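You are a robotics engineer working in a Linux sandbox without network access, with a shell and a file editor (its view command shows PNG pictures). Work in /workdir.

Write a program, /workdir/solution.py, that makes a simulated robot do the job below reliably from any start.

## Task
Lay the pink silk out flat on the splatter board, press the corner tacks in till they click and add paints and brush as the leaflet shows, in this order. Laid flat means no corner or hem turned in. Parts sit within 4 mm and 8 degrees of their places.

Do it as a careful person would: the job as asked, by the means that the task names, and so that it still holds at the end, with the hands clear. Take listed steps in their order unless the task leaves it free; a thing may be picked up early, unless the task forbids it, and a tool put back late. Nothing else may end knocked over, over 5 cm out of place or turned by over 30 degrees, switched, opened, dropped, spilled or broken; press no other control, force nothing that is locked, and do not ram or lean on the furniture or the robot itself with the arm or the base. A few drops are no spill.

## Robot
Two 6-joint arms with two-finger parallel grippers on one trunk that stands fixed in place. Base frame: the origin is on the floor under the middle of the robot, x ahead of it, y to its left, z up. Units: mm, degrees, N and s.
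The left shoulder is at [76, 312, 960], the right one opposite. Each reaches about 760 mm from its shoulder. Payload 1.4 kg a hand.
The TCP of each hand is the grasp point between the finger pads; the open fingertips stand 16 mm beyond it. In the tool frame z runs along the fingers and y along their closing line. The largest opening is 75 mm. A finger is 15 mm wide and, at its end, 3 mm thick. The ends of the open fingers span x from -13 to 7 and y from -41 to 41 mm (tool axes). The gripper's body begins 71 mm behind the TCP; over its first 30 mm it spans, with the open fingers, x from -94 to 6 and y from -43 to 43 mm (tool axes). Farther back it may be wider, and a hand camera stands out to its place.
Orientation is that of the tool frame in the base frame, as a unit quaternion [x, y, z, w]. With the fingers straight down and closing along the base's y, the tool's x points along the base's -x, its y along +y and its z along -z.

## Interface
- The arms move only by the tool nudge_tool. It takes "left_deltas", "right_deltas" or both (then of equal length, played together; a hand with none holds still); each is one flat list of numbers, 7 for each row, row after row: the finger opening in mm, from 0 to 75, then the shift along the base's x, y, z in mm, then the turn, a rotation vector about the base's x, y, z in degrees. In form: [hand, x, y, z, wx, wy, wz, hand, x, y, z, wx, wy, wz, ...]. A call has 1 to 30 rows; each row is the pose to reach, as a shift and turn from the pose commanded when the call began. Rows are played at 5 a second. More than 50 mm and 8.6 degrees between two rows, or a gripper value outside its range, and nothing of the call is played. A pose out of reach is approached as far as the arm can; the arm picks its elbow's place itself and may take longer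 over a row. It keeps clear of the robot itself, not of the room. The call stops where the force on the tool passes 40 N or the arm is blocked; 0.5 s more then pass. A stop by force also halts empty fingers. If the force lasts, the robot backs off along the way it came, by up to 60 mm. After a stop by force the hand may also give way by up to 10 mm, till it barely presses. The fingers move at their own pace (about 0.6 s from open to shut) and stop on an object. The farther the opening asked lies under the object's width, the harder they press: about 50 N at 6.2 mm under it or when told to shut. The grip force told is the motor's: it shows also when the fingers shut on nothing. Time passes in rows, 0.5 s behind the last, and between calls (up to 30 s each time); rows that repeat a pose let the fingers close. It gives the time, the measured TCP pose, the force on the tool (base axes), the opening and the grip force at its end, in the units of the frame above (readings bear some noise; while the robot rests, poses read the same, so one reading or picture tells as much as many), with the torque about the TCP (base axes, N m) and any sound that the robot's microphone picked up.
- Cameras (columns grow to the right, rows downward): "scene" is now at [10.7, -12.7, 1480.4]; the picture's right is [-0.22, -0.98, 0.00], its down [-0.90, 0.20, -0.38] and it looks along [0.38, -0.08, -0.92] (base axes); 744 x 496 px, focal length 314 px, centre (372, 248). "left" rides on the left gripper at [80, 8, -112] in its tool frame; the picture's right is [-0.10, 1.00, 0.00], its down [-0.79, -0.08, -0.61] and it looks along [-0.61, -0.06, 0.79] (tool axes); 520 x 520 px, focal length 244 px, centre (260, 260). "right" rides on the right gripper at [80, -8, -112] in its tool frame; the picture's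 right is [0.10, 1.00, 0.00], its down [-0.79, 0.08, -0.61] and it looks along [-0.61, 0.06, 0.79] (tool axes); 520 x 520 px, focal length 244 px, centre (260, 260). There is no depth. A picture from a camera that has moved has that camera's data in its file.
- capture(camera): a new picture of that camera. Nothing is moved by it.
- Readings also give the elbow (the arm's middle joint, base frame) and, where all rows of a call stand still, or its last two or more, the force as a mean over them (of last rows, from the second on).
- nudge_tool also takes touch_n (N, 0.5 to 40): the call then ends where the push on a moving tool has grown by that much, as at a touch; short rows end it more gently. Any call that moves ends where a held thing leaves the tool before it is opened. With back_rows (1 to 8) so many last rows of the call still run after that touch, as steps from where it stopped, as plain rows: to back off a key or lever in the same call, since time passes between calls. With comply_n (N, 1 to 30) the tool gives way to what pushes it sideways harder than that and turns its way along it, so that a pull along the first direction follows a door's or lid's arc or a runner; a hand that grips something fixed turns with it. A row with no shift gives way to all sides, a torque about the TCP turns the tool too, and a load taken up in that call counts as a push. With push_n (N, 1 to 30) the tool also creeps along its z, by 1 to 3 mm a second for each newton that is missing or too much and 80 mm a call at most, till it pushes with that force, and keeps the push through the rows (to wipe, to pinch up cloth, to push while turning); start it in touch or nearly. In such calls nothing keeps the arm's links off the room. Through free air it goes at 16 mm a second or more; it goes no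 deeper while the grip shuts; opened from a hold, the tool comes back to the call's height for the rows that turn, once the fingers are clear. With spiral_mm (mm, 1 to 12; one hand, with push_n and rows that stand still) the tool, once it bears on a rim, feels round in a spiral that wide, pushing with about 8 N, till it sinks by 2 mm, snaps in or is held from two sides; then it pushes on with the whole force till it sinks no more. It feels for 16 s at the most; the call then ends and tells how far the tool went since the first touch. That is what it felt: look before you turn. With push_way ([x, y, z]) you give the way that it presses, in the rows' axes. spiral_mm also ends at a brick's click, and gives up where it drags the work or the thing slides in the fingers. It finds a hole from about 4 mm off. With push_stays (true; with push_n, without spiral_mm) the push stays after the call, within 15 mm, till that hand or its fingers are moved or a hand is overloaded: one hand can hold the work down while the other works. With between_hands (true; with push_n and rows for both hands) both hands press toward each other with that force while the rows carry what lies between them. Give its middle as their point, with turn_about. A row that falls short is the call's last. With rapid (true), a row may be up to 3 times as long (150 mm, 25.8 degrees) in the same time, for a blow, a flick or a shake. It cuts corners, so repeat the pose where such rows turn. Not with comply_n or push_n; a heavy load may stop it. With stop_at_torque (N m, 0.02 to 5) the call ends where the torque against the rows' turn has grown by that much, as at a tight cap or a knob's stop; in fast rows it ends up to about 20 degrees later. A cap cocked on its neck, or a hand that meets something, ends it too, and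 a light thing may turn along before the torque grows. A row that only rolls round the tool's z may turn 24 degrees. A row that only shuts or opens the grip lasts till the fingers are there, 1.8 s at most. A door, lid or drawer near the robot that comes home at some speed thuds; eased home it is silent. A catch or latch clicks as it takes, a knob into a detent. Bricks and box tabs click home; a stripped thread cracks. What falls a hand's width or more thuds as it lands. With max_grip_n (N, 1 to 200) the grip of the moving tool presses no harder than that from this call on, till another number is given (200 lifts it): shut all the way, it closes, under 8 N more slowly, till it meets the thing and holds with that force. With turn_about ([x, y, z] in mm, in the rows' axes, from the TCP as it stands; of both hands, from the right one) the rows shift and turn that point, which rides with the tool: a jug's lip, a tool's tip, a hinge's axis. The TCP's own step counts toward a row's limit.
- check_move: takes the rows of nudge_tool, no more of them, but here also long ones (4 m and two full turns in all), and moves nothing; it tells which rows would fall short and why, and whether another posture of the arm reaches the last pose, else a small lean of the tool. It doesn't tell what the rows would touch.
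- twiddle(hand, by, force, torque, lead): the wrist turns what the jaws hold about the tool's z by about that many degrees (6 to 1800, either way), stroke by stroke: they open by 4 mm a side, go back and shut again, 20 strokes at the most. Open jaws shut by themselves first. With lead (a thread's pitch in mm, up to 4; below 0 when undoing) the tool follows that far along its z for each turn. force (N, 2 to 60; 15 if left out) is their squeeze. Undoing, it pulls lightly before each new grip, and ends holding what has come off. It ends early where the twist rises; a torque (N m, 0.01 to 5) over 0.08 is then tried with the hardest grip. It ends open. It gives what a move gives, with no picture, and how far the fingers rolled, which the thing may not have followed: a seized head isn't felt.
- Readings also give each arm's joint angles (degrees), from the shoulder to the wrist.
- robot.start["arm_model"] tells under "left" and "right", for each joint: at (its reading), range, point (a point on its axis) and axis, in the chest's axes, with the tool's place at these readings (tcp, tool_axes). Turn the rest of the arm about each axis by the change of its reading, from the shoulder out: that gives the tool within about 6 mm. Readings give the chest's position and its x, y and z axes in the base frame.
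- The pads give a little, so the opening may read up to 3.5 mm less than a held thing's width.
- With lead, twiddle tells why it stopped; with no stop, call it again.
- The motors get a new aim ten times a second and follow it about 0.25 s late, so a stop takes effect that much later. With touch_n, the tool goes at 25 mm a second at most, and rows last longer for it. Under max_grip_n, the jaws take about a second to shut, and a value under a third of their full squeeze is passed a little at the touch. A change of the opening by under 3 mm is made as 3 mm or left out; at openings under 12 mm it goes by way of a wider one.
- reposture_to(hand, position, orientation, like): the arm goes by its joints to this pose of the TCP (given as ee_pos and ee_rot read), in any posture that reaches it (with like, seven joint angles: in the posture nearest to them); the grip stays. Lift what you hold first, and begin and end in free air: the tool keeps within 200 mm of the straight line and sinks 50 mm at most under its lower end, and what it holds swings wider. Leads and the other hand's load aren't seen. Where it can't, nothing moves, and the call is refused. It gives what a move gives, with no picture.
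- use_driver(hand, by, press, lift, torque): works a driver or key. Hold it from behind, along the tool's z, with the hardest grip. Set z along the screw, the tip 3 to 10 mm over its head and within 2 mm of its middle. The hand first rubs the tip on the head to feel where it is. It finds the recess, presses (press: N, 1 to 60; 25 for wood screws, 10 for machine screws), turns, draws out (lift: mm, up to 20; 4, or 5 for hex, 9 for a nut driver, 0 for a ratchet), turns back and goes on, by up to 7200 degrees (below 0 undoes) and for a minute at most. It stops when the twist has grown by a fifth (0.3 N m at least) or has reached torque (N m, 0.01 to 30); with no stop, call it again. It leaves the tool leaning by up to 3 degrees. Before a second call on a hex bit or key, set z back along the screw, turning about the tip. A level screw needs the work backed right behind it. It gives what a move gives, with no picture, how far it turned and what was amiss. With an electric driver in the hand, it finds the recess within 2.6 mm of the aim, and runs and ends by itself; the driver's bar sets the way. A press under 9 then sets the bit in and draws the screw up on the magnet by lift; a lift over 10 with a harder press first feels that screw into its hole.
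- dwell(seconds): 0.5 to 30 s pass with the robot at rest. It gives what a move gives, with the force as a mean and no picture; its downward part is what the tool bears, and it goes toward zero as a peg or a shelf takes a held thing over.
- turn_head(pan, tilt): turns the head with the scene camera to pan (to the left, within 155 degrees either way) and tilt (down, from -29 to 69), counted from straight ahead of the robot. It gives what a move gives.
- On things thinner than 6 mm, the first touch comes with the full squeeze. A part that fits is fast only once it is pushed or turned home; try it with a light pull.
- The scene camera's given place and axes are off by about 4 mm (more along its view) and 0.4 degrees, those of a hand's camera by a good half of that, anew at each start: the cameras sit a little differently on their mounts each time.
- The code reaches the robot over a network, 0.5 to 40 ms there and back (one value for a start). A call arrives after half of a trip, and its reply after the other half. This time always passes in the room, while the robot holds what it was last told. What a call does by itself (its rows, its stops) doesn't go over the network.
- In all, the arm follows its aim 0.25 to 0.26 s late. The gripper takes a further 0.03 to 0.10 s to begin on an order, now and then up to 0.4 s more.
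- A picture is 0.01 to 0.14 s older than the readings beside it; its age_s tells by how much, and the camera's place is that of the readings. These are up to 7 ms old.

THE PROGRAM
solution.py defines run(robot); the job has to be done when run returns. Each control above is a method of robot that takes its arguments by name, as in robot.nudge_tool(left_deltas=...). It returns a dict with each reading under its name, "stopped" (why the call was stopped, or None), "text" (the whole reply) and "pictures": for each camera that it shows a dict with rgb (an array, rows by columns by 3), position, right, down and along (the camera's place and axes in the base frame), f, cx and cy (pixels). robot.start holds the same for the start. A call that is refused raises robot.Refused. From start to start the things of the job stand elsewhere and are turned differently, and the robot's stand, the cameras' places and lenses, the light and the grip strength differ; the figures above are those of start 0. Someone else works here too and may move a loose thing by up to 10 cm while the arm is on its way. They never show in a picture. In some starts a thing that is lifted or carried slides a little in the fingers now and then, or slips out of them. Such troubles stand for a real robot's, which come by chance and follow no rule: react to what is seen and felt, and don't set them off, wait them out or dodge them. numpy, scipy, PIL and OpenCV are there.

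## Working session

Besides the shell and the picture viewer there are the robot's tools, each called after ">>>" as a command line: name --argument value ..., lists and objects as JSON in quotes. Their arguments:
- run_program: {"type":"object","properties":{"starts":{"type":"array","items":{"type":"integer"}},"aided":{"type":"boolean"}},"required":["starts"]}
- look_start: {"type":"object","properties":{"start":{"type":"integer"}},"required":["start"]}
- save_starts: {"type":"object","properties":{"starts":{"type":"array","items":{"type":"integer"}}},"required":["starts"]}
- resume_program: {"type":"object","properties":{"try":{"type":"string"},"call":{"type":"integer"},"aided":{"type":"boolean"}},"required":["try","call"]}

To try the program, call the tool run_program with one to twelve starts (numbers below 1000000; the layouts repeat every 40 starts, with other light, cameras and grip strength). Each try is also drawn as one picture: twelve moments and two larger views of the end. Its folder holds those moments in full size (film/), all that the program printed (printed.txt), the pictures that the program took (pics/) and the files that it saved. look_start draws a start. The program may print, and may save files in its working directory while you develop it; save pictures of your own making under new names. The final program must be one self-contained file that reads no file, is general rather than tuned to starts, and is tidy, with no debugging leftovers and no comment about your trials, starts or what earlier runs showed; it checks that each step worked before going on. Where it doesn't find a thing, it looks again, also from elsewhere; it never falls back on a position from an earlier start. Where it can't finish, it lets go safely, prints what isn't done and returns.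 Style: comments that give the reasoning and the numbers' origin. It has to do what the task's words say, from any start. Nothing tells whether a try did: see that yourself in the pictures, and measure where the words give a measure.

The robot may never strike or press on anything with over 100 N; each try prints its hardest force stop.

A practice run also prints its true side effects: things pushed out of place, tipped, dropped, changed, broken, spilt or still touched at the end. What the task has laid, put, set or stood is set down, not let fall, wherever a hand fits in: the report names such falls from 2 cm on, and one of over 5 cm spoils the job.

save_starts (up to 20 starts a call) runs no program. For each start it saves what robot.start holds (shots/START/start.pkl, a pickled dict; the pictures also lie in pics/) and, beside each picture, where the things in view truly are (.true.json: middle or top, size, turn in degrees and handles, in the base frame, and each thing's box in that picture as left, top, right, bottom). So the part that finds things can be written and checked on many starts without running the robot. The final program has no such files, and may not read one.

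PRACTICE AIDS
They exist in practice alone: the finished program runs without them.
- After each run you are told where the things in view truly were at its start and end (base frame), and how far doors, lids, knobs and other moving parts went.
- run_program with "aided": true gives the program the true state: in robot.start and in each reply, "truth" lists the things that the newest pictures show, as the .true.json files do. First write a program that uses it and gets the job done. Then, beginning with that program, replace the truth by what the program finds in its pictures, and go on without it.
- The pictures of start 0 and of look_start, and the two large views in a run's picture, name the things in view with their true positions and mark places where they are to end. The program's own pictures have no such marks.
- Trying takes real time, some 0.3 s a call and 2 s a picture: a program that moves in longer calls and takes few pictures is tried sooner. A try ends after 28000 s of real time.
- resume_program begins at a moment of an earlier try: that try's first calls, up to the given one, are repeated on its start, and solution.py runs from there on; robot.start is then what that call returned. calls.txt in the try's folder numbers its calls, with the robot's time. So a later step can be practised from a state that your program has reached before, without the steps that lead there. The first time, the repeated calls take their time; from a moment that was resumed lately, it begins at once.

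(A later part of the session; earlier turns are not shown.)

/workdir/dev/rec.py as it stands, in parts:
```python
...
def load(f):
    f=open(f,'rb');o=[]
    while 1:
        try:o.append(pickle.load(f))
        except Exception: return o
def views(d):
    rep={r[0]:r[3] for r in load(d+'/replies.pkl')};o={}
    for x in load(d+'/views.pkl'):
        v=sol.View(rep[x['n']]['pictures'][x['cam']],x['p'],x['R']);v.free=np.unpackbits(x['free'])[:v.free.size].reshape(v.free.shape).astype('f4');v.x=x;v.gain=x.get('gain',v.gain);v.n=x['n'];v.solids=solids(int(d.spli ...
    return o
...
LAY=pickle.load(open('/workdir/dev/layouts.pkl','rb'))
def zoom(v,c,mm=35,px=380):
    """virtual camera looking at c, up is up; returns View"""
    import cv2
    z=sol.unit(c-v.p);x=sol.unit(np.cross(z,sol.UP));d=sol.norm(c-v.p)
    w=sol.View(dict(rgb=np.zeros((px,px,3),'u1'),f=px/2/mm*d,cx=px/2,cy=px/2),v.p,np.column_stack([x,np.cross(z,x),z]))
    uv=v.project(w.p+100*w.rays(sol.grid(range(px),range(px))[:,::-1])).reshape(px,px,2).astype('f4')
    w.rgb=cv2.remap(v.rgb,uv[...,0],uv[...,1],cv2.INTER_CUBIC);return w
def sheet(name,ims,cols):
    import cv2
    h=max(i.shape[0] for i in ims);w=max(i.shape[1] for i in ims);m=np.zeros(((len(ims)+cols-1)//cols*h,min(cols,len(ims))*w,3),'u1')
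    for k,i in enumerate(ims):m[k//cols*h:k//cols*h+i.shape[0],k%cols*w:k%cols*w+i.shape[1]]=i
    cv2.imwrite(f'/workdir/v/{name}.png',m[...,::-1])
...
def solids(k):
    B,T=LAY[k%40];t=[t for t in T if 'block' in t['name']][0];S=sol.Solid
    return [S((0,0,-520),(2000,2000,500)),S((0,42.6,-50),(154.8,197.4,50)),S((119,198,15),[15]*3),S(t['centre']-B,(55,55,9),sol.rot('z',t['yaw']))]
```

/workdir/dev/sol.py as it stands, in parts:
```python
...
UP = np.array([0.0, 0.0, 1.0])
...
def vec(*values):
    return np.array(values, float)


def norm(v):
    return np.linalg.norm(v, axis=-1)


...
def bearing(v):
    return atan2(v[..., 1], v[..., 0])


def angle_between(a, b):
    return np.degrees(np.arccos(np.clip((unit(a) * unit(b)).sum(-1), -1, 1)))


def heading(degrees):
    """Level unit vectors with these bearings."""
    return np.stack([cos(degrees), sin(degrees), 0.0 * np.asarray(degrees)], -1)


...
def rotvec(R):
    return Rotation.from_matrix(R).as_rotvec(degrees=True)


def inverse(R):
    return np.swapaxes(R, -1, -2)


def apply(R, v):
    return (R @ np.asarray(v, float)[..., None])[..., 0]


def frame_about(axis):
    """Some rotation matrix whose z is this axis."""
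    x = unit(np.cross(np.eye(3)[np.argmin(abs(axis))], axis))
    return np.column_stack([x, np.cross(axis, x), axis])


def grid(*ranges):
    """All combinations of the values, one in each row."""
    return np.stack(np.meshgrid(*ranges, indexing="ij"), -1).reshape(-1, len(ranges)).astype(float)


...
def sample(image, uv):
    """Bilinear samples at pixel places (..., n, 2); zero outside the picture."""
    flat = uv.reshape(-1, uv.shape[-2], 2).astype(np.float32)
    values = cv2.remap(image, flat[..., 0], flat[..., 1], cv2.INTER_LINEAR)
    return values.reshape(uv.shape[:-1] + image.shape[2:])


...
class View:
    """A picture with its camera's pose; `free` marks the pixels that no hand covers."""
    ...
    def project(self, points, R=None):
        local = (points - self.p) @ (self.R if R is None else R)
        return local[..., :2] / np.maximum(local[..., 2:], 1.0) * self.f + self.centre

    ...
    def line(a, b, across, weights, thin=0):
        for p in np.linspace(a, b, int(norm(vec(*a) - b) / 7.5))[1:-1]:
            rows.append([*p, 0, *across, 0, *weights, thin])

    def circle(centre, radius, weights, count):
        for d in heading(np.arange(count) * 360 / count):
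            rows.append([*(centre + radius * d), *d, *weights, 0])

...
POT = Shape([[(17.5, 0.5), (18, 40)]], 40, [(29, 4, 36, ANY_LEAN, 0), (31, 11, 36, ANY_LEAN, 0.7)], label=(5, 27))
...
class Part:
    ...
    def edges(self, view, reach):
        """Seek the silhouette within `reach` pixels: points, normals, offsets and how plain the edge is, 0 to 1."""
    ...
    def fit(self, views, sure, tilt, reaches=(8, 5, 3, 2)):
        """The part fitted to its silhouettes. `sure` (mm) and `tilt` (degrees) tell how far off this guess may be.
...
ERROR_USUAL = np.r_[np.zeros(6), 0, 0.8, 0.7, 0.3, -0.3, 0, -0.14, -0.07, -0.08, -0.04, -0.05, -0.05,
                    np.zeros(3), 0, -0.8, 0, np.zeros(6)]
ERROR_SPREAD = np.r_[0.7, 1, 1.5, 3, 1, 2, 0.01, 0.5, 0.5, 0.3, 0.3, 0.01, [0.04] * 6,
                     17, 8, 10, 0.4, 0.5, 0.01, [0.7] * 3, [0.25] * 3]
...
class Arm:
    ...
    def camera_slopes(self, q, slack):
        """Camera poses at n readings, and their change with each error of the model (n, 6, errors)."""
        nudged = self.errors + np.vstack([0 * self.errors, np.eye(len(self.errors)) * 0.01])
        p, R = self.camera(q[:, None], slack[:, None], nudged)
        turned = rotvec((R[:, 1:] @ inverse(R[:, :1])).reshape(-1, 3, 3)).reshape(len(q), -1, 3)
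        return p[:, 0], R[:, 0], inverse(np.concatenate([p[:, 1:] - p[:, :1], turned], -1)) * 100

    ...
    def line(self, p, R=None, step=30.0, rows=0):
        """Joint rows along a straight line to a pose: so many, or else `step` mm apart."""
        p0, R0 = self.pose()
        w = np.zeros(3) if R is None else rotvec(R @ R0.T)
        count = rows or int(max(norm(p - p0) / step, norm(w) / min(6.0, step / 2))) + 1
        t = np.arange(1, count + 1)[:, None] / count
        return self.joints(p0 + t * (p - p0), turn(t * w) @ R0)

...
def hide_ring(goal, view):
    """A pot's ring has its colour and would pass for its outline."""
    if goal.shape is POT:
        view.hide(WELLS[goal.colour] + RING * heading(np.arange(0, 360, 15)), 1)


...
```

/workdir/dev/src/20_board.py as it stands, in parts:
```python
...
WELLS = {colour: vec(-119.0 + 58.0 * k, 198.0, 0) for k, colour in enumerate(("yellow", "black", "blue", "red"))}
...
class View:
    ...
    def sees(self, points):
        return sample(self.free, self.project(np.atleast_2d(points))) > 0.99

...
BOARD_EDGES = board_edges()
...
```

```bash
cd /workdir/dev; cat > mk_held.py <<'E'
"""collect in-hand sightings -> held/<run>.pkl"""
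import sys,os,glob,pickle,gc,rec,sol,numpy as np
os.makedirs('held',exist_ok=True)
for d in sorted(sum((glob.glob(f'/workdir/runs/{g}*') for g in sys.argv[1:]),[])):
    X={x['n']:x for x in rec.load(d+'/views.pkl')}
    ns=[n for n,x in X.items() if x.get('held')]
    want=set(ns)|{n+1 for n in ns if n+1 in X}
    P={};f=open(d+'/replies.pkl','rb')
    while 1:
        try:n,name,kw,r=pickle.load(f)
        except Exception:break
        if n in want:P[n]=r['pictures'][X[n]['cam']]
    pickle.dump([[(X[m],P[m]) for m in (n,n+1) if m in P and (m==n or not X[m].get('held'))] for n in ns],open(f'held/{os.path.basename(d)}.pkl','wb'))
    print(os.path.basename(d),len(ns),end='; ')
E
python3 mk_held.py 025 026 031; du -sh held; python3 -c "
import pickle;c=pickle.load(open('held/031_start63.pkl','rb'));print([t for t in c[-1][0][0]['truth'] if t['name'] in('tack',) or 'brush' in t['name']][:2])"; sed -n 1,125p src/20_board.py
```

```text
025_start0 12; 025_start26 10; 026_start17 6; 026_start22 0; 026_start30 20; 026_start33 6; 026_start5 6; 026_start8 6; 031_start48 22; 031_start50 18; 031_start54 20; 031_start62 13; 031_start63 25; 031_start69 18; 031_start73 20; 031_start75 8; 331M	held
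[{'name': 'white splatter brush', 'centre': [615.0, 156.0, 878.0], 'size': [12.0, 12.0, 162.0], 'yaw': -107.0, 'tilt': 0, 'foot_top_z': [797.0, 959.0]}, {'name': 'brush rest', 'centre': [618.0, 399.0, 747.0], 'size': [32.0, 100.0, 14.0], 'yaw': -82.0, 'tilt': 0, 'foot_top_z': [740.0, 754.0]}]
# --------------------------------------------------------------- the board
# Its measures come from close pictures of it; they are good to about 0.3 mm.

TABLE = -20.0
BOARD_HALF, STRIP_END, OUTLINE = 154.8, 240.0, 125.0
HOLES = {(i, j): vec(131.0 * i, 95.0 * j, 0) for i in (-1, 1) for j in (-1, 1)}
HOLE_MARK, RING = 5.3, 25.8
# The leaflet puts each pot into the ring of its colour.
WELLS = {colour: vec(-119.0 + 58.0 * k, 198.0, 0) for k, colour in enumerate(("yellow", "black", "blue", "red"))}
HOLDER, HOLDER_HALF = vec(119.0, 198.0, 30.0), 15.0
PAINT = {"table": (150, 175, 160), "board": (188, 200, 212), "wood": (214, 183, 134), "yellow": (235, 205, 50),
         "black": (60, 60, 62), "blue": (70, 110, 215), "red": (215, 60, 60)}
# Tests for each material, on red and blue less green (as shares of the brightness), the brightness (160 on the
# table) and how near the pixel is to burning out. Each ramp lies midway between the material and its like.
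LOOKS = {
    "teal": lambda r, b, light, burnt: (ramp(r, -0.24, -0.5), ramp(b, 0.25, 0.1)),
    "yellow": lambda r, b, light, burnt: (ramp(b + r, -0.25, -0.55), ramp(r, -0.15, -0.03)),
    "black": lambda r, b, light, burnt: (ramp(light + 50 * ramp(r + b, -0.13, -0.22), 110, 75),
                                         ramp(abs(r - b), 0.25, 0.14)),
    "blue": lambda r, b, light, burnt: (ramp(b, 0.15, 0.45),),
    "red": lambda r, b, light, burnt: (ramp(r + b, 0.3, 0.8), ramp(r, 0.1, 0.3)),
    "white": lambda r, b, light, burnt: (ramp(light, 100, 140), ramp(r, -0.1, -0.05), ramp(r - b, 0.25, 0.15)),
    "wood": lambda r, b, light, burnt: (ramp(r, 0.03, 0.15), ramp(b, -0.14, -0.24), ramp(b + r, -0.5, -0.3)),
    "table": lambda r, b, light, burnt: (ramp(r + b, -0.1, -0.17), ramp(r + b, -0.48, -0.38)),
    # In its sheen, or where it burns out, pink fades to white, and only the board's blue tinge tells the two apart.
    "silk": lambda r, b, light, burnt: (ramp(r - b / 2 + 0.09 * np.maximum(burnt, ramp(light, 195, 230)), 0, 0.09),
                                        ramp(b, -0.16, -0.09), ramp(r, 0.7, 0.5), ramp(light, 60, 90)),
}


def sample(image, uv):
    """Bilinear samples at pixel places (..., n, 2); zero outside the picture."""
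    flat = uv.reshape(-1, uv.shape[-2], 2).astype(np.float32)
    values = cv2.remap(image, flat[..., 0], flat[..., 1], cv2.INTER_LINEAR)
    return values.reshape(uv.shape[:-1] + image.shape[2:])


def blur(image, sigma):
    return cv2.GaussianBlur(image.astype(np.float32), (0, 0), sigma)


def grow(mask, pixels):
    disc = cv2.getStructuringElement(cv2.MORPH_ELLIPSE, (2 * pixels + 1,) * 2)
    return cv2.dilate(mask.astype(np.uint8), disc) > 0


def shrink(mask, pixels):
    return ~grow(~mask, pixels)


def blobs(mask, least):
    """The mask's connected pieces of at least so many pixels, largest first."""
    count, labels, stats, _ = cv2.connectedComponentsWithStats(mask.astype(np.uint8))
    order = sorted(range(1, count), key=lambda k: -stats[k, 4])
    return [labels == k for k in order if stats[k, 4] >= least]


def pixels_of(mask):
    return np.argwhere(mask)[:, ::-1].astype(float)


class View:
    """A picture with its camera's pose; `free` marks the pixels that no hand covers."""

    def __init__(self, picture, position=None, axes=None):
        self.rgb = np.asarray(picture["rgb"])
        self.smooth = blur(self.rgb, 0.7)
        self.f = picture["f"]
        self.centre = vec(picture["cx"], picture["cy"]) - 0.5
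        if position is None:
            position = vec(*picture["position"])
            axes = turn(rotvec(np.column_stack([picture[k] for k in ("right", "down", "along")])))
        self.p, self.R = position, axes
        self.free = np.ones(self.rgb.shape[:2], np.float32)
        self.gain, self.maps, self.solids = np.ones(3), {}, []

    def project(self, points, R=None):
        local = (points - self.p) @ (self.R if R is None else R)
        return local[..., :2] / np.maximum(local[..., 2:], 1.0) * self.f + self.centre

    def rays(self, uv):
        flat = (uv - self.centre) / self.f
        return unit(np.concatenate([flat, np.ones_like(flat[..., :1])], -1) @ self.R.T)

    def on_level(self, uv, z):
        """Where the pixels' rays meet the level z; rays that rise end far away."""
        d = self.rays(uv)
        return self.p + d * (z - self.p[2]) / np.minimum(d[..., 2:], -1e-3)

    def sees(self, points):
        return sample(self.free, self.project(np.atleast_2d(points))) > 0.99

    def screened(self, points):
        """Which points lie in, or close behind, one of the view's solids."""
        way = points + np.arange(3, 50, 3)[:, None, None] * unit(self.p - points)
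        return np.min([solid.distance(way).min(0) for solid in self.solids], 0) < 0.8

    def shift(self, change):
        self.p, self.R = self.p + change[:3], turn(change[3:]) @ self.R

    def outline_of(self, points):
        """Mask of the convex body that these points span."""
        mask = np.zeros(self.free.shape, np.uint8)
        ahead = points[(points - self.p) @ self.R[:, 2] > 5]
        if len(ahead) > 2:
            uv = np.clip(self.project(ahead), -2e4, 2e4)
            cv2.fillConvexPoly(mask, cv2.convexHull(np.round(uv).astype(np.int32)), 1)
        return mask > 0

    def hide(self, points, margin):
        self.free[grow(self.outline_of(points), margin)] = 0

    def balance(self, usual):
        """Find exposure and colour cast from the table and the board's rim, if enough of them shows."""
        points = grid(np.arange(-195, 170, 12), np.arange(-200, 480, 12), [0])
        points = points[abs(points).max(1) > OUTLINE + 8]
        points[:, 2] = ground(points)
        ratio = ((sample(self.smooth, self.project(points)) + 1) / board_colours(points))[self.sees(points)]
        if usual is not None:
            # A camera keeps its cast, so what has quite another colour is something that lies on the table.
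            self.gain, ratio = usual, ratio[abs(ratio / ratio[:, 1:2] - usual / usual[1]).max(1) < 0.15]
        if len(ratio) > 30:
            self.gain = np.median(ratio / ratio[:, 1:2], 0) * np.percentile(ratio[:, 1], 60)

    def likeness(self, material):
```

```bash
cd /workdir/dev; cat > t_held.py <<'E'
import sys,glob,pickle,rec,sol,numpy as np
def cases():
    for f in sorted(glob.glob('held/*.pkl')):
        k=int(f[:-4].split('start')[-1]);B=rec.LAY[k%40][0]
        for c in pickle.load(open(f,'rb')):
            vs=[]
            for x,P in c:
                v=sol.View(P,x['p'],x['R']);v.free=np.unpackbits(x['free'])[:v.free.size].reshape(v.free.shape).astype('f4');v.gain=x['gain'];v.solids=rec.solids(k);vs.append(v)
            x=c[0][0];p,R=x['tcp'];foot,axis=p+R@x['held'][0],R@x['held'][1]
            T=[t for t in c[-1][0]['truth']+x['truth'] if t['name'].split()[-1] in('tack','pot','brush')]
            def mk(t):
                s={'tack':sol.TACK,'pot':sol.POT,'brush':sol.BRUSH}[t['name'].split()[-1]]
                return sol.Part(s,'teal' if s is sol.TACK else [w for w in t['name'].split() if w in sol.LOOKS][0],foot,axis)
            t=min(T,key=lambda t:sol.norm(t['centre']-B-mk(t).centre));g=mk(t)
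            if g.shape is sol.POT:
                for v in vs:sol.hide_ring(g,v)
            yield f"{f[5:-4]}@{x['n']}",vs,g,t['centre']-B,min(t['tilt'],180-t['tilt']),R
if __name__=='__main__':
    for name,vs,g,c,tilt,R in cases():
        e=c-g.centre;dt=tilt-sol.angle_between(g.axis,sol.UP)
        s=g.fit(vs,1.5,2,(4,3,2))
        if sol.norm(e)>3.5 or abs(dt)>5 or s.quality<0.55:print(name,g.name,len(vs),'true-guess',e,'tool',e@R,round(dt),'q%.2f'%s.quality)
E
python3 t_held.py | sed -E 's/ +/ /g'
```

```text
025_start0@153 black pot 2 true-guess [0.8 0.3 1.5] tool [-1.5 0.4 -0.7] 0 q0.50
025_start0@156 black pot 2 true-guess [-0.6 -0. 0.3] tool [ 0.2 -0.1 -0.6] 1 q0.39
026_start17@234 tack 2 true-guess [-3.8 -2.6 1.5] tool [ 2.6 0.1 -4.1] 2 q0.75
026_start30@650 tack 2 true-guess [ 0.7 -1.9 -3.1] tool [-1.5 0.2 3.4] 2 q0.82
026_start30@704 red pot 2 true-guess [-0.9 -0. -0.4] tool [ 0.9 -0.1 -0.1] 2 q0.23
026_start30@841 yellow pot 2 true-guess [-0.9 0. -0.5] tool [ 0.9 -0.5 -0. ] 1 q0.23
026_start30@884 brush 2 true-guess [-0.1 0.3 -1.6] tool [0.2 0.2 1.6] 0 q0.41
031_start48@512 tack 2 true-guess [-7.9 -2.1 5.6] tool [ 6.8 0.8 -7.1] 25 q0.37
031_start48@528 black pot 1 true-guess [ 165.4 138. -145.8] tool [-135.6 95. 200.6] -32 q0.00
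031_start48@530 tack 1 true-guess [ 90.2 -14. -118.6] tool [-47.7 -8.2 141.6] -22 q0.00
031_start48@532 tack 1 true-guess [-114.3 30.8 -120. ] tool [132.9 -57.6 86.2] -26 q0.00
031_start48@546 tack 1 true-guess [ 6.1 -40.6 -102.4] tool [ 1.3 -43.3 101.5] -26 q0.00
031_start48@548 tack 1 true-guess [ 14.6 0.3 -99. ] tool [13. -1.7 99.2] -28 q0.00
031_start48@551 tack 1 true-guess [ 2.6 2.8 -56.5] tool [22.8 0.4 51.8] -11 q0.00
031_start48@555 tack 1 true-guess [ 3.1 1.1 -26.7] tool [ 8.7 0.1 25.5] -13 q0.00
031_start50@428 red pot 2 true-guess [ 1. -0.8 0.5] tool [-1.1 -0.8 -0.1] 1 q0.54
031_start50@431 red pot 2 true-guess [ 0.2 -0. -0.1] tool [-0.2 -0. 0.2] 1 q0.25
031_start54@386 red pot 2 true-guess [-3.8 -1.7 4. ] tool [ 2.2 -1.7 -5. ] -1 q0.83
031_start54@525 yellow pot 2 true-guess [2.7 0.6 3.5] tool [-4.5 0.3 0.2] 2 q0.71
031_start54@572 brush 2 true-guess [-4.8 0.9 -3.1] tool [4.5 3.3 1.6] -1 q0.64
031_start54@575 brush 2 true-guess [-6.2 -1.7 21. ] tool [ -5.3 1.7 -21.3] -10 q0.64
031_start62@331 tack 2 true-guess [0.4 0.9 1.9] tool [-1.4 0.9 -1.3] 5 q0.73
031_start62@456 tack 2 true-guess [-0.5 0.4 -1.5] tool [-1.1 -0.6 1. ] 1 q0.33
031_start62@459 tack 2 true-guess [ 0.3 0.2 -0.7] tool [-0.3 0. 0.8] 0 q0.32
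031_start62@509 tack 2 true-guess [-0.1 -0.5 0.6] tool [-0.3 -0.5 -0.6] -1 q0.55
031_start62@512 tack 2 true-guess [-0.2 0.5 0.1] tool [ 0.1 0.5 -0.2] -1 q0.48
031_start62@541 red pot 1 true-guess [ 199.7 12.9 -117.8] tool [-46.2 186.4 130.6] -91 q0.00
031_start62@543 yellow pot 1 true-guess [ -9.1 40.4 -122.3] tool [ 44. 18.7 119.9] -89 q0.00
031_start62@545 black pot 1 true-guess [ 41. -31.4 -115.1] tool [-41.3 1.7 119.2] -90 q0.04
031_start62@547 black pot 1 true-guess [ -79.5 26.1 -113.3] tool [ 96.8 -71.1 73.5] -76 q0.02
031_start62@549 red pot 1 true-guess [ 33.4 2.5 -112.7] tool [ -2.3 26.7 114.5] -90 q0.00
031_start63@438 red pot 2 true-guess [-5.1 0.8 3.2] tool [ 0.6 0.8 -6. ] 7 q0.64
031_start63@569 yellow pot 2 true-guess [ -1.7 -0.9 -16.2] tool [11.6 -0.9 11.5] 0 q0.03
031_start63@572 yellow pot 2 true-guess [ 0.5 0.1 -26.1] tool [16.2 0.3 20.4] 1 q0.36
031_start69@259 tack 2 true-guess [-0.1 1.5 0.1] tool [-0.8 1.2 -0.5] 6 q0.78
031_start69@262 tack 2 true-guess [ 0.5 0.7 -0.2] tool [-0.8 0.3 -0.2] 5 q0.80
031_start69@651 yellow pot 2 true-guess [ 0.3 -0.6 -0.2] tool [-0.5 -0.5 0.2] 1 q0.46
031_start73@461 blue pot 2 true-guess [0.5 1.3 0.7] tool [-0.6 1.3 -0.6] 0 q0.50
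031_start73@464 blue pot 2 true-guess [-0.3 -0.2 0.3] tool [ 0.2 -0.2 -0.3] 1 q0.53
031_start73@500 black pot 2 true-guess [1.9 0.5 0. ] tool [-1.9 0.5 0.3] 0 q0.37
031_start73@503 black pot 2 true-guess [0.4 0.2 0.7] tool [-0.5 0.2 -0.6] 1 q0.45
031_start73@542 yellow pot 2 true-guess [-0.4 1. 1.6] tool [ 0.3 1. -1.6] 0 q0.38
031_start73@545 yellow pot 2 true-guess [-3.9 0.1 3.1] tool [ 4.5 -0. -2.1] 18 q0.45
031_start73@691 tack 2 true-guess [ 3.5 -2.9 -0.8] tool [-2.3 0. 4. ] 7 q0.75
031_start73@927 tack 2 true-guess [-1.1 0.8 3.6] tool [-2. -0.3 -3.3] 1 q0.73
```

```bash
cd /workdir/dev; cat > /tmp/c.py <<'E'
import sys;sys.path.insert(0,'/workdir/dev')
import rec,sol,numpy as np,cv2,t_held
want=sys.argv[1:]
ims=[]
for name,vs,g,c,tilt,R in t_held.cases():
    if any(name.endswith(w) for w in want):
        s=g.fit(vs,1.5,2,(4,3,2))
        for v in vs:
            w=rec.zoom(v,c,36 if g.shape is not sol.BRUSH else 95,250)
            P,N,off,pl=s.edges(v,2)
            for u,o,q in zip(w.project(P),off,pl):cv2.circle(w.rgb,tuple(np.round(u).astype(int)),1,(0,255,0) if q>.3 and abs(o)<1.2 else (0,255,255) if q>.3 else (255,0,255),-1)
            cv2.putText(w.rgb,f'{name[9:]} q{s.quality:.2f}',(3,12),0,.4,(255,0,0));ims.append(w.rgb)
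rec.sheet('c',ims,6)
E
python3 /tmp/c.py t0@156 30@704 30@841 50@431 62@459 69@651 73@500 73@542 54@572
```

```text
(no output)
```

View /workdir/v/c.png

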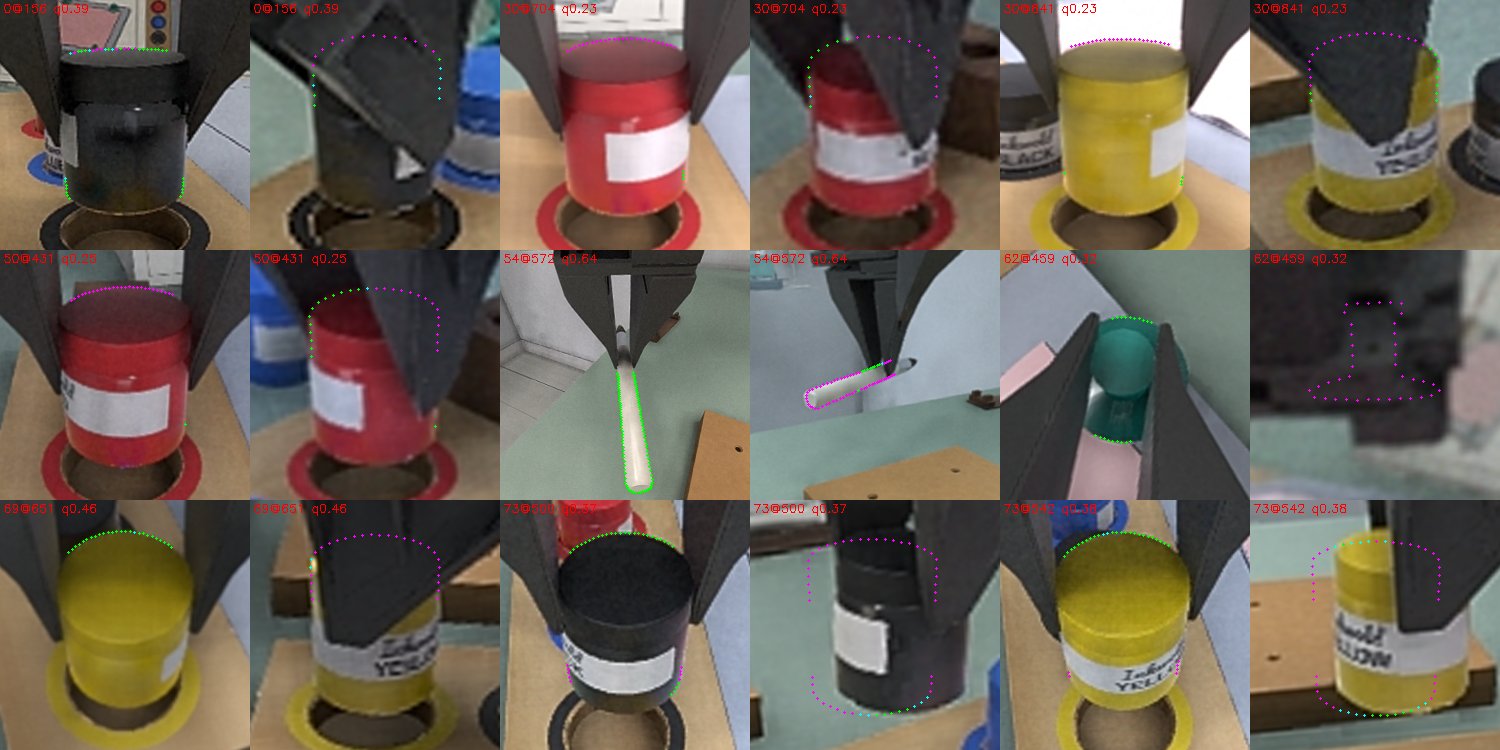

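```bash
cd /workdir/dev; sed -n 125,235p src/20_board.py; cat > /tmp/d.py <<'E'
import sys;sys.path.insert(0,'/workdir/dev')
import rec,sol,numpy as np,cv2,pickle
ims=[]
for c in pickle.load(open('held/031_start73.pkl','rb')):
    if c[0][0]['n'] in (461,500,542):
        x,P=c[1];v=sol.View(P,x['p'],x['R']);im=v.rgb.copy()
        print(x['n'],x['board'],x['local'],x['p'])
        pts=[w+25.8*sol.heading(np.arange(0,360,15)) for w in sol.WELLS.values()]+[sol.grid((-154.8,154.8),np.arange(-154,240,6),[0]),sol.grid(np.arange(-154,155,6),(-154.8,154.8,240),[0])]
        for u in v.project(np.vstack(pts)):cv2.circle(im,tuple(np.round(np.clip(u,-9,999)).astype(int)),1,(255,0,255),-1)
        ims.append(im[::-1,::-1])
rec.sheet('d',ims,3)
E
python3 /tmp/d.py
```

```text
    def likeness(self, material):
        """For each pixel, from 0 to 1, how much it looks like this material."""
        if material not in self.maps:
            colour = self.smooth / np.float32(self.gain)
            light = colour.mean(2)
            # The added 10 keeps the grain of dark pixels from passing for colour.
            r, g, b = np.moveaxis(colour / (light[..., None] + 10), 2, 0)
            burnt = ramp(self.smooth[..., 0], 235, 253)
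            self.maps[material] = np.minimum.reduce(LOOKS[material](r - g, b - g, light, burnt)).astype(np.float32)
        return self.maps[material]


def ground(points):
    """Height of the board or the table under these places."""
    x, y = points[..., 0], points[..., 1]
    return np.where((abs(x) < BOARD_HALF) & (y > -BOARD_HALF) & (y < STRIP_END), 0.0, TABLE)


def board_edges():
    """Rows of: point, direction across the edge, RGB weights of the step there, 1 for a thin dark line."""
    rows, grey = [], (0.58, 0.58, 0.58)
    # Board to table loses mostly blue, board to wood gains red as well, wood to table loses red.
    off_board, onto_wood, off_wood = (-0.45, 0, -0.9), (0.4, 0, -0.9), (-1, 0, 0)

    def line(a, b, across, weights, thin=0):
        for p in np.linspace(a, b, int(norm(vec(*a) - b) / 7.5))[1:-1]:
            rows.append([*p, 0, *across, 0, *weights, thin])

    def circle(centre, radius, weights, count):
        for d in heading(np.arange(count) * 360 / count):
            rows.append([*(centre + radius * d), *d, *weights, 0])

    h, s, o = BOARD_HALF, STRIP_END, OUTLINE
    for k in (-1, 1):
        line((k * o, -o), (k * o, o), (1, 0), grey, 1)
        line((-o, k * o), (o, k * o), (0, 1), grey, 1)
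        line((k * h, -h), (k * h, h), (k, 0), off_board)
        line((k * h, h), (k * h, s), (k, 0), off_wood)
    line((-h, -h), (h, -h), (0, -1), off_board)
    line((-h, h), (h, h), (0, 1), onto_wood)
    line((-h, s), (h, s), (0, 1), off_wood)
    for hole in HOLES.values():
        circle(hole, HOLE_MARK, grey, 12)
    for colour, well in WELLS.items():
        circle(well, RING, unit(vec(*PAINT["wood"]) - PAINT[colour]), 24)
    return np.array(rows, float)


def board_colours(points):
    """The colour to be expected at these places on and around the empty board."""
    x, y = points[..., 0], points[..., 1]
    colours = np.zeros(x.shape + (3,), np.float32) + np.float32(PAINT["table"])
    on_board = ground(points) == 0
    colours[on_board] = PAINT["board"]
    colours[on_board & (y > BOARD_HALF)] = PAINT["wood"]
    for colour, well in WELLS.items():
        colours[abs(np.hypot(x - well[0], y - well[1]) - RING + 3) < 3] = PAINT[colour]
    return colours


BOARD_EDGES = board_edges()
# Red against blue, green against both, and a little brightness: hue tells the
# materials apart whatever the light is.
OPPONENT = np.float32([[1, 0, -1], [-1.5, 3, -1.5], [0.15, 0.15, 0.15]]).T


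def search_board(view):
    """Rough board pose in the view's own frame, by correlating a plan view with the board's colours."""
    step, best = 4.0, (-1.0, None, None)
    xs, ys = np.arange(-172, 173, step), np.arange(-172, 260, step)
    pattern = blur(board_colours(grid(xs, ys).reshape(len(xs), len(ys), 2)), 0.8) @ OPPONENT
    across, along = np.arange(-50, 1000, step), np.arange(-800, 800, step)
    colours = view.smooth @ OPPONENT
    for z in (720, 760, 800):  # usual heights of a work table
        plan = grid(across, along, [z]).reshape(len(across), len(along), 3)
        for yaw in range(-42, 43, 6):
            R = rot("z", yaw)
            score = cv2.matchTemplate(sample(colours, view.project(plan @ R.T)), pattern, cv2.TM_CCOEFF_NORMED)
            i, j = np.unravel_index(score.argmax(), score.shape)
            if score[i, j] > best[0]:
                best = (score[i, j], R @ vec(across[i] - xs[0], along[j] - ys[0], z), R)
    return best[1:]


def aim_at_board(view):
    """Turn a view that may be 8 degrees off until the board's colours lie where they belong."""
    points = grid(np.arange(-174, 175, 10), np.arange(-174, 262, 10), [0])
    rings = [well + (RING - 3) * heading(np.arange(0, 360, 18)) for well in WELLS.values()]
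    points = np.vstack([points[abs(points).max(1) > OUTLINE]] + rings)
    wanted, colours = board_colours(points) @ OPPONENT, blur(view.rgb, 2) @ OPPONENT
    for steps in (np.arange(-8, 9, 2), np.arange(-2, 3) * 0.7):
        turns = grid(steps, steps, steps)
        uv = view.project(points, turn(turns) @ view.R)
        seen = (sample(view.free, uv) > 0.99)[..., None]
        a, b = ((c - (c * seen).sum(1, keepdims=True) / (seen.sum(1, keepdims=True) + 1e-6)) * seen
                for c in (sample(colours, uv), wanted))
        score = (a * b).sum((1, 2)) / np.sqrt((a * a).sum((1, 2)) * (b * b).sum((1, 2)) + 1)
        view.R = turn(turns[score.argmax()]) @ view.R


def find_edges(view, edges, reach):
    """Seek each edge within `reach` pixels. Gives its points, picture normals, offsets and the number in sight."""
    points, across = edges[:, :3], edges[:, 3:6]
    uv = view.project(points)
    normal = unit((view.project(points + 0.1 * np.cross(across, UP)) - uv)[:, ::-1] * (1, -1))
    zoom = ((view.project(points + 0.1 * across) - uv) * normal).sum(1) * 10
    normal *= np.sign(zoom)[:, None]
    steps = np.arange(-reach - 2, reach + 2.01, 0.5)
    path = uv[:, None] + steps[:, None] * normal[:, None]
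    level = (sample(view.smooth, path) * edges[:, None, 6:9]).sum(-1)
    before, after = level[:, :-8], level[:, 8:]
462 False [-0. -0. -0.] [-187.3  -35.   195. ]
501 False [-0. -0. -0.] [-219.5  -29.9  183. ]
543 False [-0. -0. -0.] [-184.6  -71.3  185.1]
```

View /workdir/v/d.png

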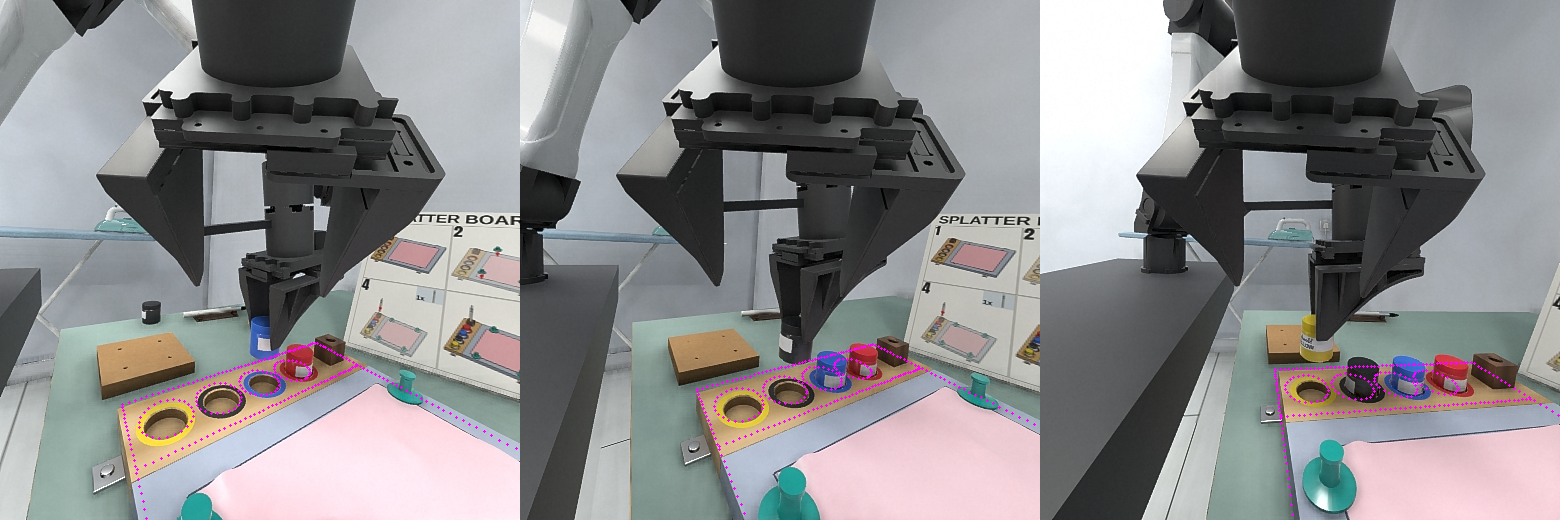

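```bash
cd /workdir/dev; sed -n 235,280p src/20_board.py; cat > mk_lost.py <<'E'
"""collect views in which the board was not tracked although in sight"""
import sys,os,glob,pickle,gc,rec,sol,numpy as np
out=[]
for d in sorted(sum((glob.glob(f'/workdir/runs/{g}*') for g in sys.argv[1:]),[])):
    X={};tot=0
    for x in rec.load(d+'/views.pkl'):
        if x['cam']=='scene':continue
        v=sol.View(dict(rgb=np.zeros((520,520,3),'u1'),f=244,cx=260,cy=260),x['p'],x['R']);v.free=np.unpackbits(x['free'])[:v.free.size].reshape(v.free.shape).astype('f4')
        m=v.sees(sol.BOARD_EDGES[:,:3]).sum();tot+=m>60
        if m>60 and not x['board']:X[x['n']]=x;x['m']=m
    f=open(d+'/replies.pkl','rb')
    while X:
        try:n,name,kw,r=pickle.load(f)
        except Exception:break
        if n in X:out.append((os.path.basename(d),X[n],r['pictures'][X[n]['cam']]))
    print(os.path.basename(d),tot,*[f"{x['cam'][0]}{n}:{x['m']}" for n,x in X.items()])
pickle.dump(out,open('lost.pkl','wb'))
E
python3 mk_lost.py 026 031
```

```text
    before, after = level[:, :-8], level[:, 8:]
    dip = 0.3 * np.minimum(before, after) + 0.35 * (before + after) - level[:, 4:-4]
    strength = np.where(edges[:, 9:] > 0, dip, level[:, 6:-2] - level[:, 2:-6])
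    steps = steps[4:-4]
    k = np.clip((strength * (1 - 0.4 * (steps / reach) ** 2)).argmax(1), 1, len(steps) - 2)
    a, b, c = (strength[np.arange(len(k)), k + d] for d in (-1, 0, 1))
    offset = steps[k] + 0.5 * np.clip(0.5 * (a - c) / np.minimum(a - 2 * b + c, -1e-6), -1, 1)
    # Seen flatter than 5 mm a pixel, neighbouring edges run together; 8 grey levels is well over the grain.
    seen = (sample(view.free, path).min(1) > 0.99) & (abs(zoom) > 0.2)
    found = seen & (b > 8)
    return points[found], normal[found], offset[found], seen.sum()


def track_board(view, covariance):
    """Fit the view's pose to the board's edges, from a guess with that covariance.

    Gives what the edges say about the pose change d, as (A, b) with A d = b at
    unit noise. If they don't fit, it gives None and the view stays as it was.
    """
    start, prior, change = (view.p, view.R), np.linalg.inv(covariance), np.zeros(6)
    unsure = np.sqrt(np.trace(covariance[3:, 3:])) > 0.6 or np.sqrt(np.trace(covariance[:3, :3])) > 4
    for reach in (10, 6, 3, 2) if unsure else (6, 3, 2):
        points, normal, offset, seen = find_edges(view, BOARD_EDGES, reach)
        if len(points) < 25:
            break
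        target = view.project(points) + offset[:, None] * normal
        for _ in range(5):
            uv = view.project(points)
            miss = ((target - uv) * normal).sum(1)
            moved = [view.project(points - d[:3], turn(d[3:]) @ view.R) for d in np.eye(6) * 0.01]
            J = ((np.array(moved) - uv) * normal).sum(-1).T * 100
            # Each point counts as 1.2 px unsure, four times its scatter, as errors along an edge go together.
            weight = 1 / np.sqrt(1 + (miss * 5 / reach) ** 2) / 1.2
            A, b = J * weight[:, None], miss * weight
            step = np.linalg.solve(A.T @ A + prior, A.T @ b - prior @ change)
            change += step
            view.shift(step)
    else:
        if (abs(miss) < 1).sum() > max(25, 0.5 * seen):
            Q, root = np.linalg.qr(A)
            return root, Q.T @ (b - A @ step)
    view.p, view.R = start
    return None


026_start17 99 l111:80
026_start22 87
026_start30 201 l287:79 l860:205 l881:124 l884:99 l902:192 l908:106 l913:86 l926:102 l929:114 l961:175 l965:250
026_start33 145 l465:78 l484:74
026_start5 109
026_start8 99
031_start48 152 l284:82 r528:288 r530:225
031_start50 121 l575:160 l594:61 l611:207 l630:131
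031_start54 117 l499:63 l545:131 l589:165 l612:78 l629:218
031_start62 125
031_start63 160 l630:169 l693:161 l737:161 l756:61 l759:71 l776:208
031_start69 147 l686:113 l689:111
031_start73 238 r460:279 r462:286 r465:286 r479:286 l487:63 r499:288 r501:288 r504:288 r516:288 l529:162 r541:259 r543:259 r546:259 r560:259 r570:272 r572:251 r574:288 r589:252 r591:269 r593:271 r608:390 r610:217 l617:104 l673:77 l678:79 l694:79 l765:106 l889:109 l930:79 l950:73 l1009:105
031_start75 125 l209:84 r422:150
```

```bash
cd /workdir/dev; cat > /tmp/e.py <<'E'
import sys;sys.path.insert(0,'/workdir/dev')
import rec,sol,numpy as np,glob,pickle
from sol import *
for d in ('031_start73','031_start50'):
  o=pickle.load(open(glob.glob(f'/workdir/runs/{d}/snap*')[0],'rb'))
  for a in o.robot.arms:
    q, slack, seen_p, seen_R, A, b = (np.array(column) for column in zip(*a.sightings))
    p,R,sl=a.camera_slopes(q,slack)
    miss=b-apply(A,np.hstack([p-seen_p,rotvec(R@inverse(seen_R))]))
    print(d,a.name,len(q),norm(miss).round(0),'\n  z',((a.errors-ERROR_USUAL)/ERROR_SPREAD))
print([(x['n'],x['board'],x['local']) for x in rec.load('/workdir/runs/031_start73/views.pkl') if x['cam']=='right' and x['n']<470])
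E
python3 /tmp/e.py | sed -E 's/array//g; s/ +/ /g'
```

```text
031_start73 left 8 [1. 1. 1. 1. 1. 1. 1. 1.] 
 z [ 0.3 -0.4 0. 0.6 -0.5 0.6 0. -0.5 0. 0.2 -0.3 0. 0.9 -0.3 0.3 0.2 -0.1 0.2 0.5 0. -0.1 0. 0. 0. 0.4 0. -0.4 -0.6 0.5 -0.1]
031_start73 right 10 [1. 1. 1. 1. 1. 1. 1. 1. 1. 1.] 
 z [ 0.4 0. 0.1 -0. 0.3 0.1 0. -0.8 -0.6 -0. -0.5 0. 0.3 -0. 0.7 -0.2 0.1 0.2 0.2 -0.4 0.1 -0.1 -0.1 0. 0.3 -0. -0.4 0.6 0.3 -0. ]
031_start50 left 10 [2. 1. 1. 1. 1. 1. 2. 1. 1. 2.] 
 z [ 0.7 0.2 -0.6 -1.1 -1.6 0.9 0. -0.2 -0.1 0.6 -0.2 0. 1.2 -0.1 0.2 0.2 -0.2 0.3 -1.2 -0.3 0.5 0.2 -0.7 0. -0.1 0.1 -0.6 0. -0.2 -0.2]
031_start50 right 12 [1. 1. 1. 1. 1. 1. 1. 1. 1. 1. 1. 1.] 
 z [ 0.2 0.1 0.5 -0.8 -0.3 2.1 0. -0.7 -0.5 -0.1 -0.8 0. 0.4 0.5 0.7 0.1 0.3 -0. -0.5 -0.3 0.8 -0.5 -0.8 0. -0.1 -0.1 -0.5 -0.6 0. -0.2]
[(21, True, ([-0., -0., 0.])), (23, True, ([ 0.1, -0.1, -0. ])), (25, True, ([ 0.1, -0.3, -0.1])), (27, True, ([ 0.1, -0.2, -0.3])), (29, True, ([ 0.3, -0.2, -0.1])), (31, True, ([-0.1, -0.1, 0. ])), (35, True, ([ 0.1, -0. , -0.3])), (57, True, ([-0.3, 0.5, 0.1])), (72, True, ([ 0. , -0.3, -0.4])), (85, True, ([-0.1, -0.2, -0.3])), (151, True, ([-0.1, 0.1, -0.1])), (156, True, ([-0.1, -0.2, -0.2])), (167, True, ([-0.3, 0.1, -0.4])), (170, True, ([-0.1, 0.4, -0.6])), (185, True, ([ 0.1, -0.2, -0.1])), (208, True, ([ 0.5, -0.2, -0.3])), (210, True, ([ 0.4, -0.1, -0.2])), (213, True, ([ 0.3, -0. , -0.1])), (228, True, ([-0.1, 0.1, 0. ])), (245, True, ([0.2, 0.2, 0. ])), (247, True, ([-0.1, -0.3, -0.1])), (249, True, ([-0. , 0.3, 0.1])), (280, True, ([ 0.2, -0.3, 0.1])), (282, True, ([ 0.1, -0.2, 0.1])), (285, True, ([ 0.1, -0.2, -0. ])), (303, True, ([-0.5, -0.2, -0.8])), (333, True, ([0.1, 0.3, 0. ])), (335, True, ([-0.2, -0.1, 0. ])), (337, True, ([-0. , -0.1, 0.3])), (371, True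, ([ 0.5, -0. , 0.3])), (373, True, ([ 0.4, -0. , 0.2])), (376, True, ([ 0.4, -0. , 0.1])), (392, True, ([-0.2, 0. , -0.2])), (417, True, ([-0.1, 0.1, 0.1])), (419, True, ([-0.1, 0.1, 0.1])), (422, True, ([-0.2, 0.1, -0.1])), (438, True, ([-0.6, -0.1, -0.7])), (460, False, ([-0., -0., -0.])), (462, False, ([-0., -0., -0.])), (465, False, ([-0., -0., -0.]))]
```

```bash
cd /workdir/dev; cat > /tmp/f.py <<'E'
import sys;sys.path.insert(0,'/workdir/dev')
import rec,sol,numpy as np,cv2
from sol import *
V=rec.views('/workdir/runs/031_start63');B=rec.LAY[23][0]
ims=[]
def unwrap(part,v):
    F=frame_about(part.axis);a0=bearing((v.p-part.centre)@F)
    hs=np.arange(44,-4,-.2);an=a0+np.arange(-75,75,1)
    pts=part.foot+(17.6*heading(an)[None]+hs[:,None,None]*UP)@F.T
    im=np.ascontiguousarray(sample(v.rgb,v.project(pts)))
    for h in range(0,41,5):cv2.line(im,(0,int((44-h)*5)),(8,int((44-h)*5)),(255,0,255),1)
    cv2.putText(im,str(v.n),(10,12),0,.4,(255,0,0));return im
p=Part(POT,'yellow',vec(-120,195,24)).fit([V[569],V[570]],3,2);print(p.foot,p.quality)
ims+=[unwrap(p,V[n]) for n in(569,570)]
ns=[n for n in V if 616<n<634];print(ns)
p=Part(POT,'yellow',vec(184,288,-2)+20*heading(135),-heading(135))
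for n in ns:
    s=p.fit([V[n]],(2,2,1),2);ims.append(unwrap(s,V[n]));print(s.centre,s.quality)
ims+=[rec.zoom(V[n],p.centre,36,150).rgb for n in ns]
rec.sheet('f',ims,10)
E
python3 /tmp/f.py
```

```text
[-119.7  194.8   23.8] 0.8435374149659864
[618, 620, 625, 630]
[184.1 288.2  -2.3] 0.7887323943661971
[184.1 288.9  -2. ] 0.9393939393939394
[184.6 288.4  -1.6] 0.776595744680851
[183.7 288.5  -1.8] 0.6595744680851063
```

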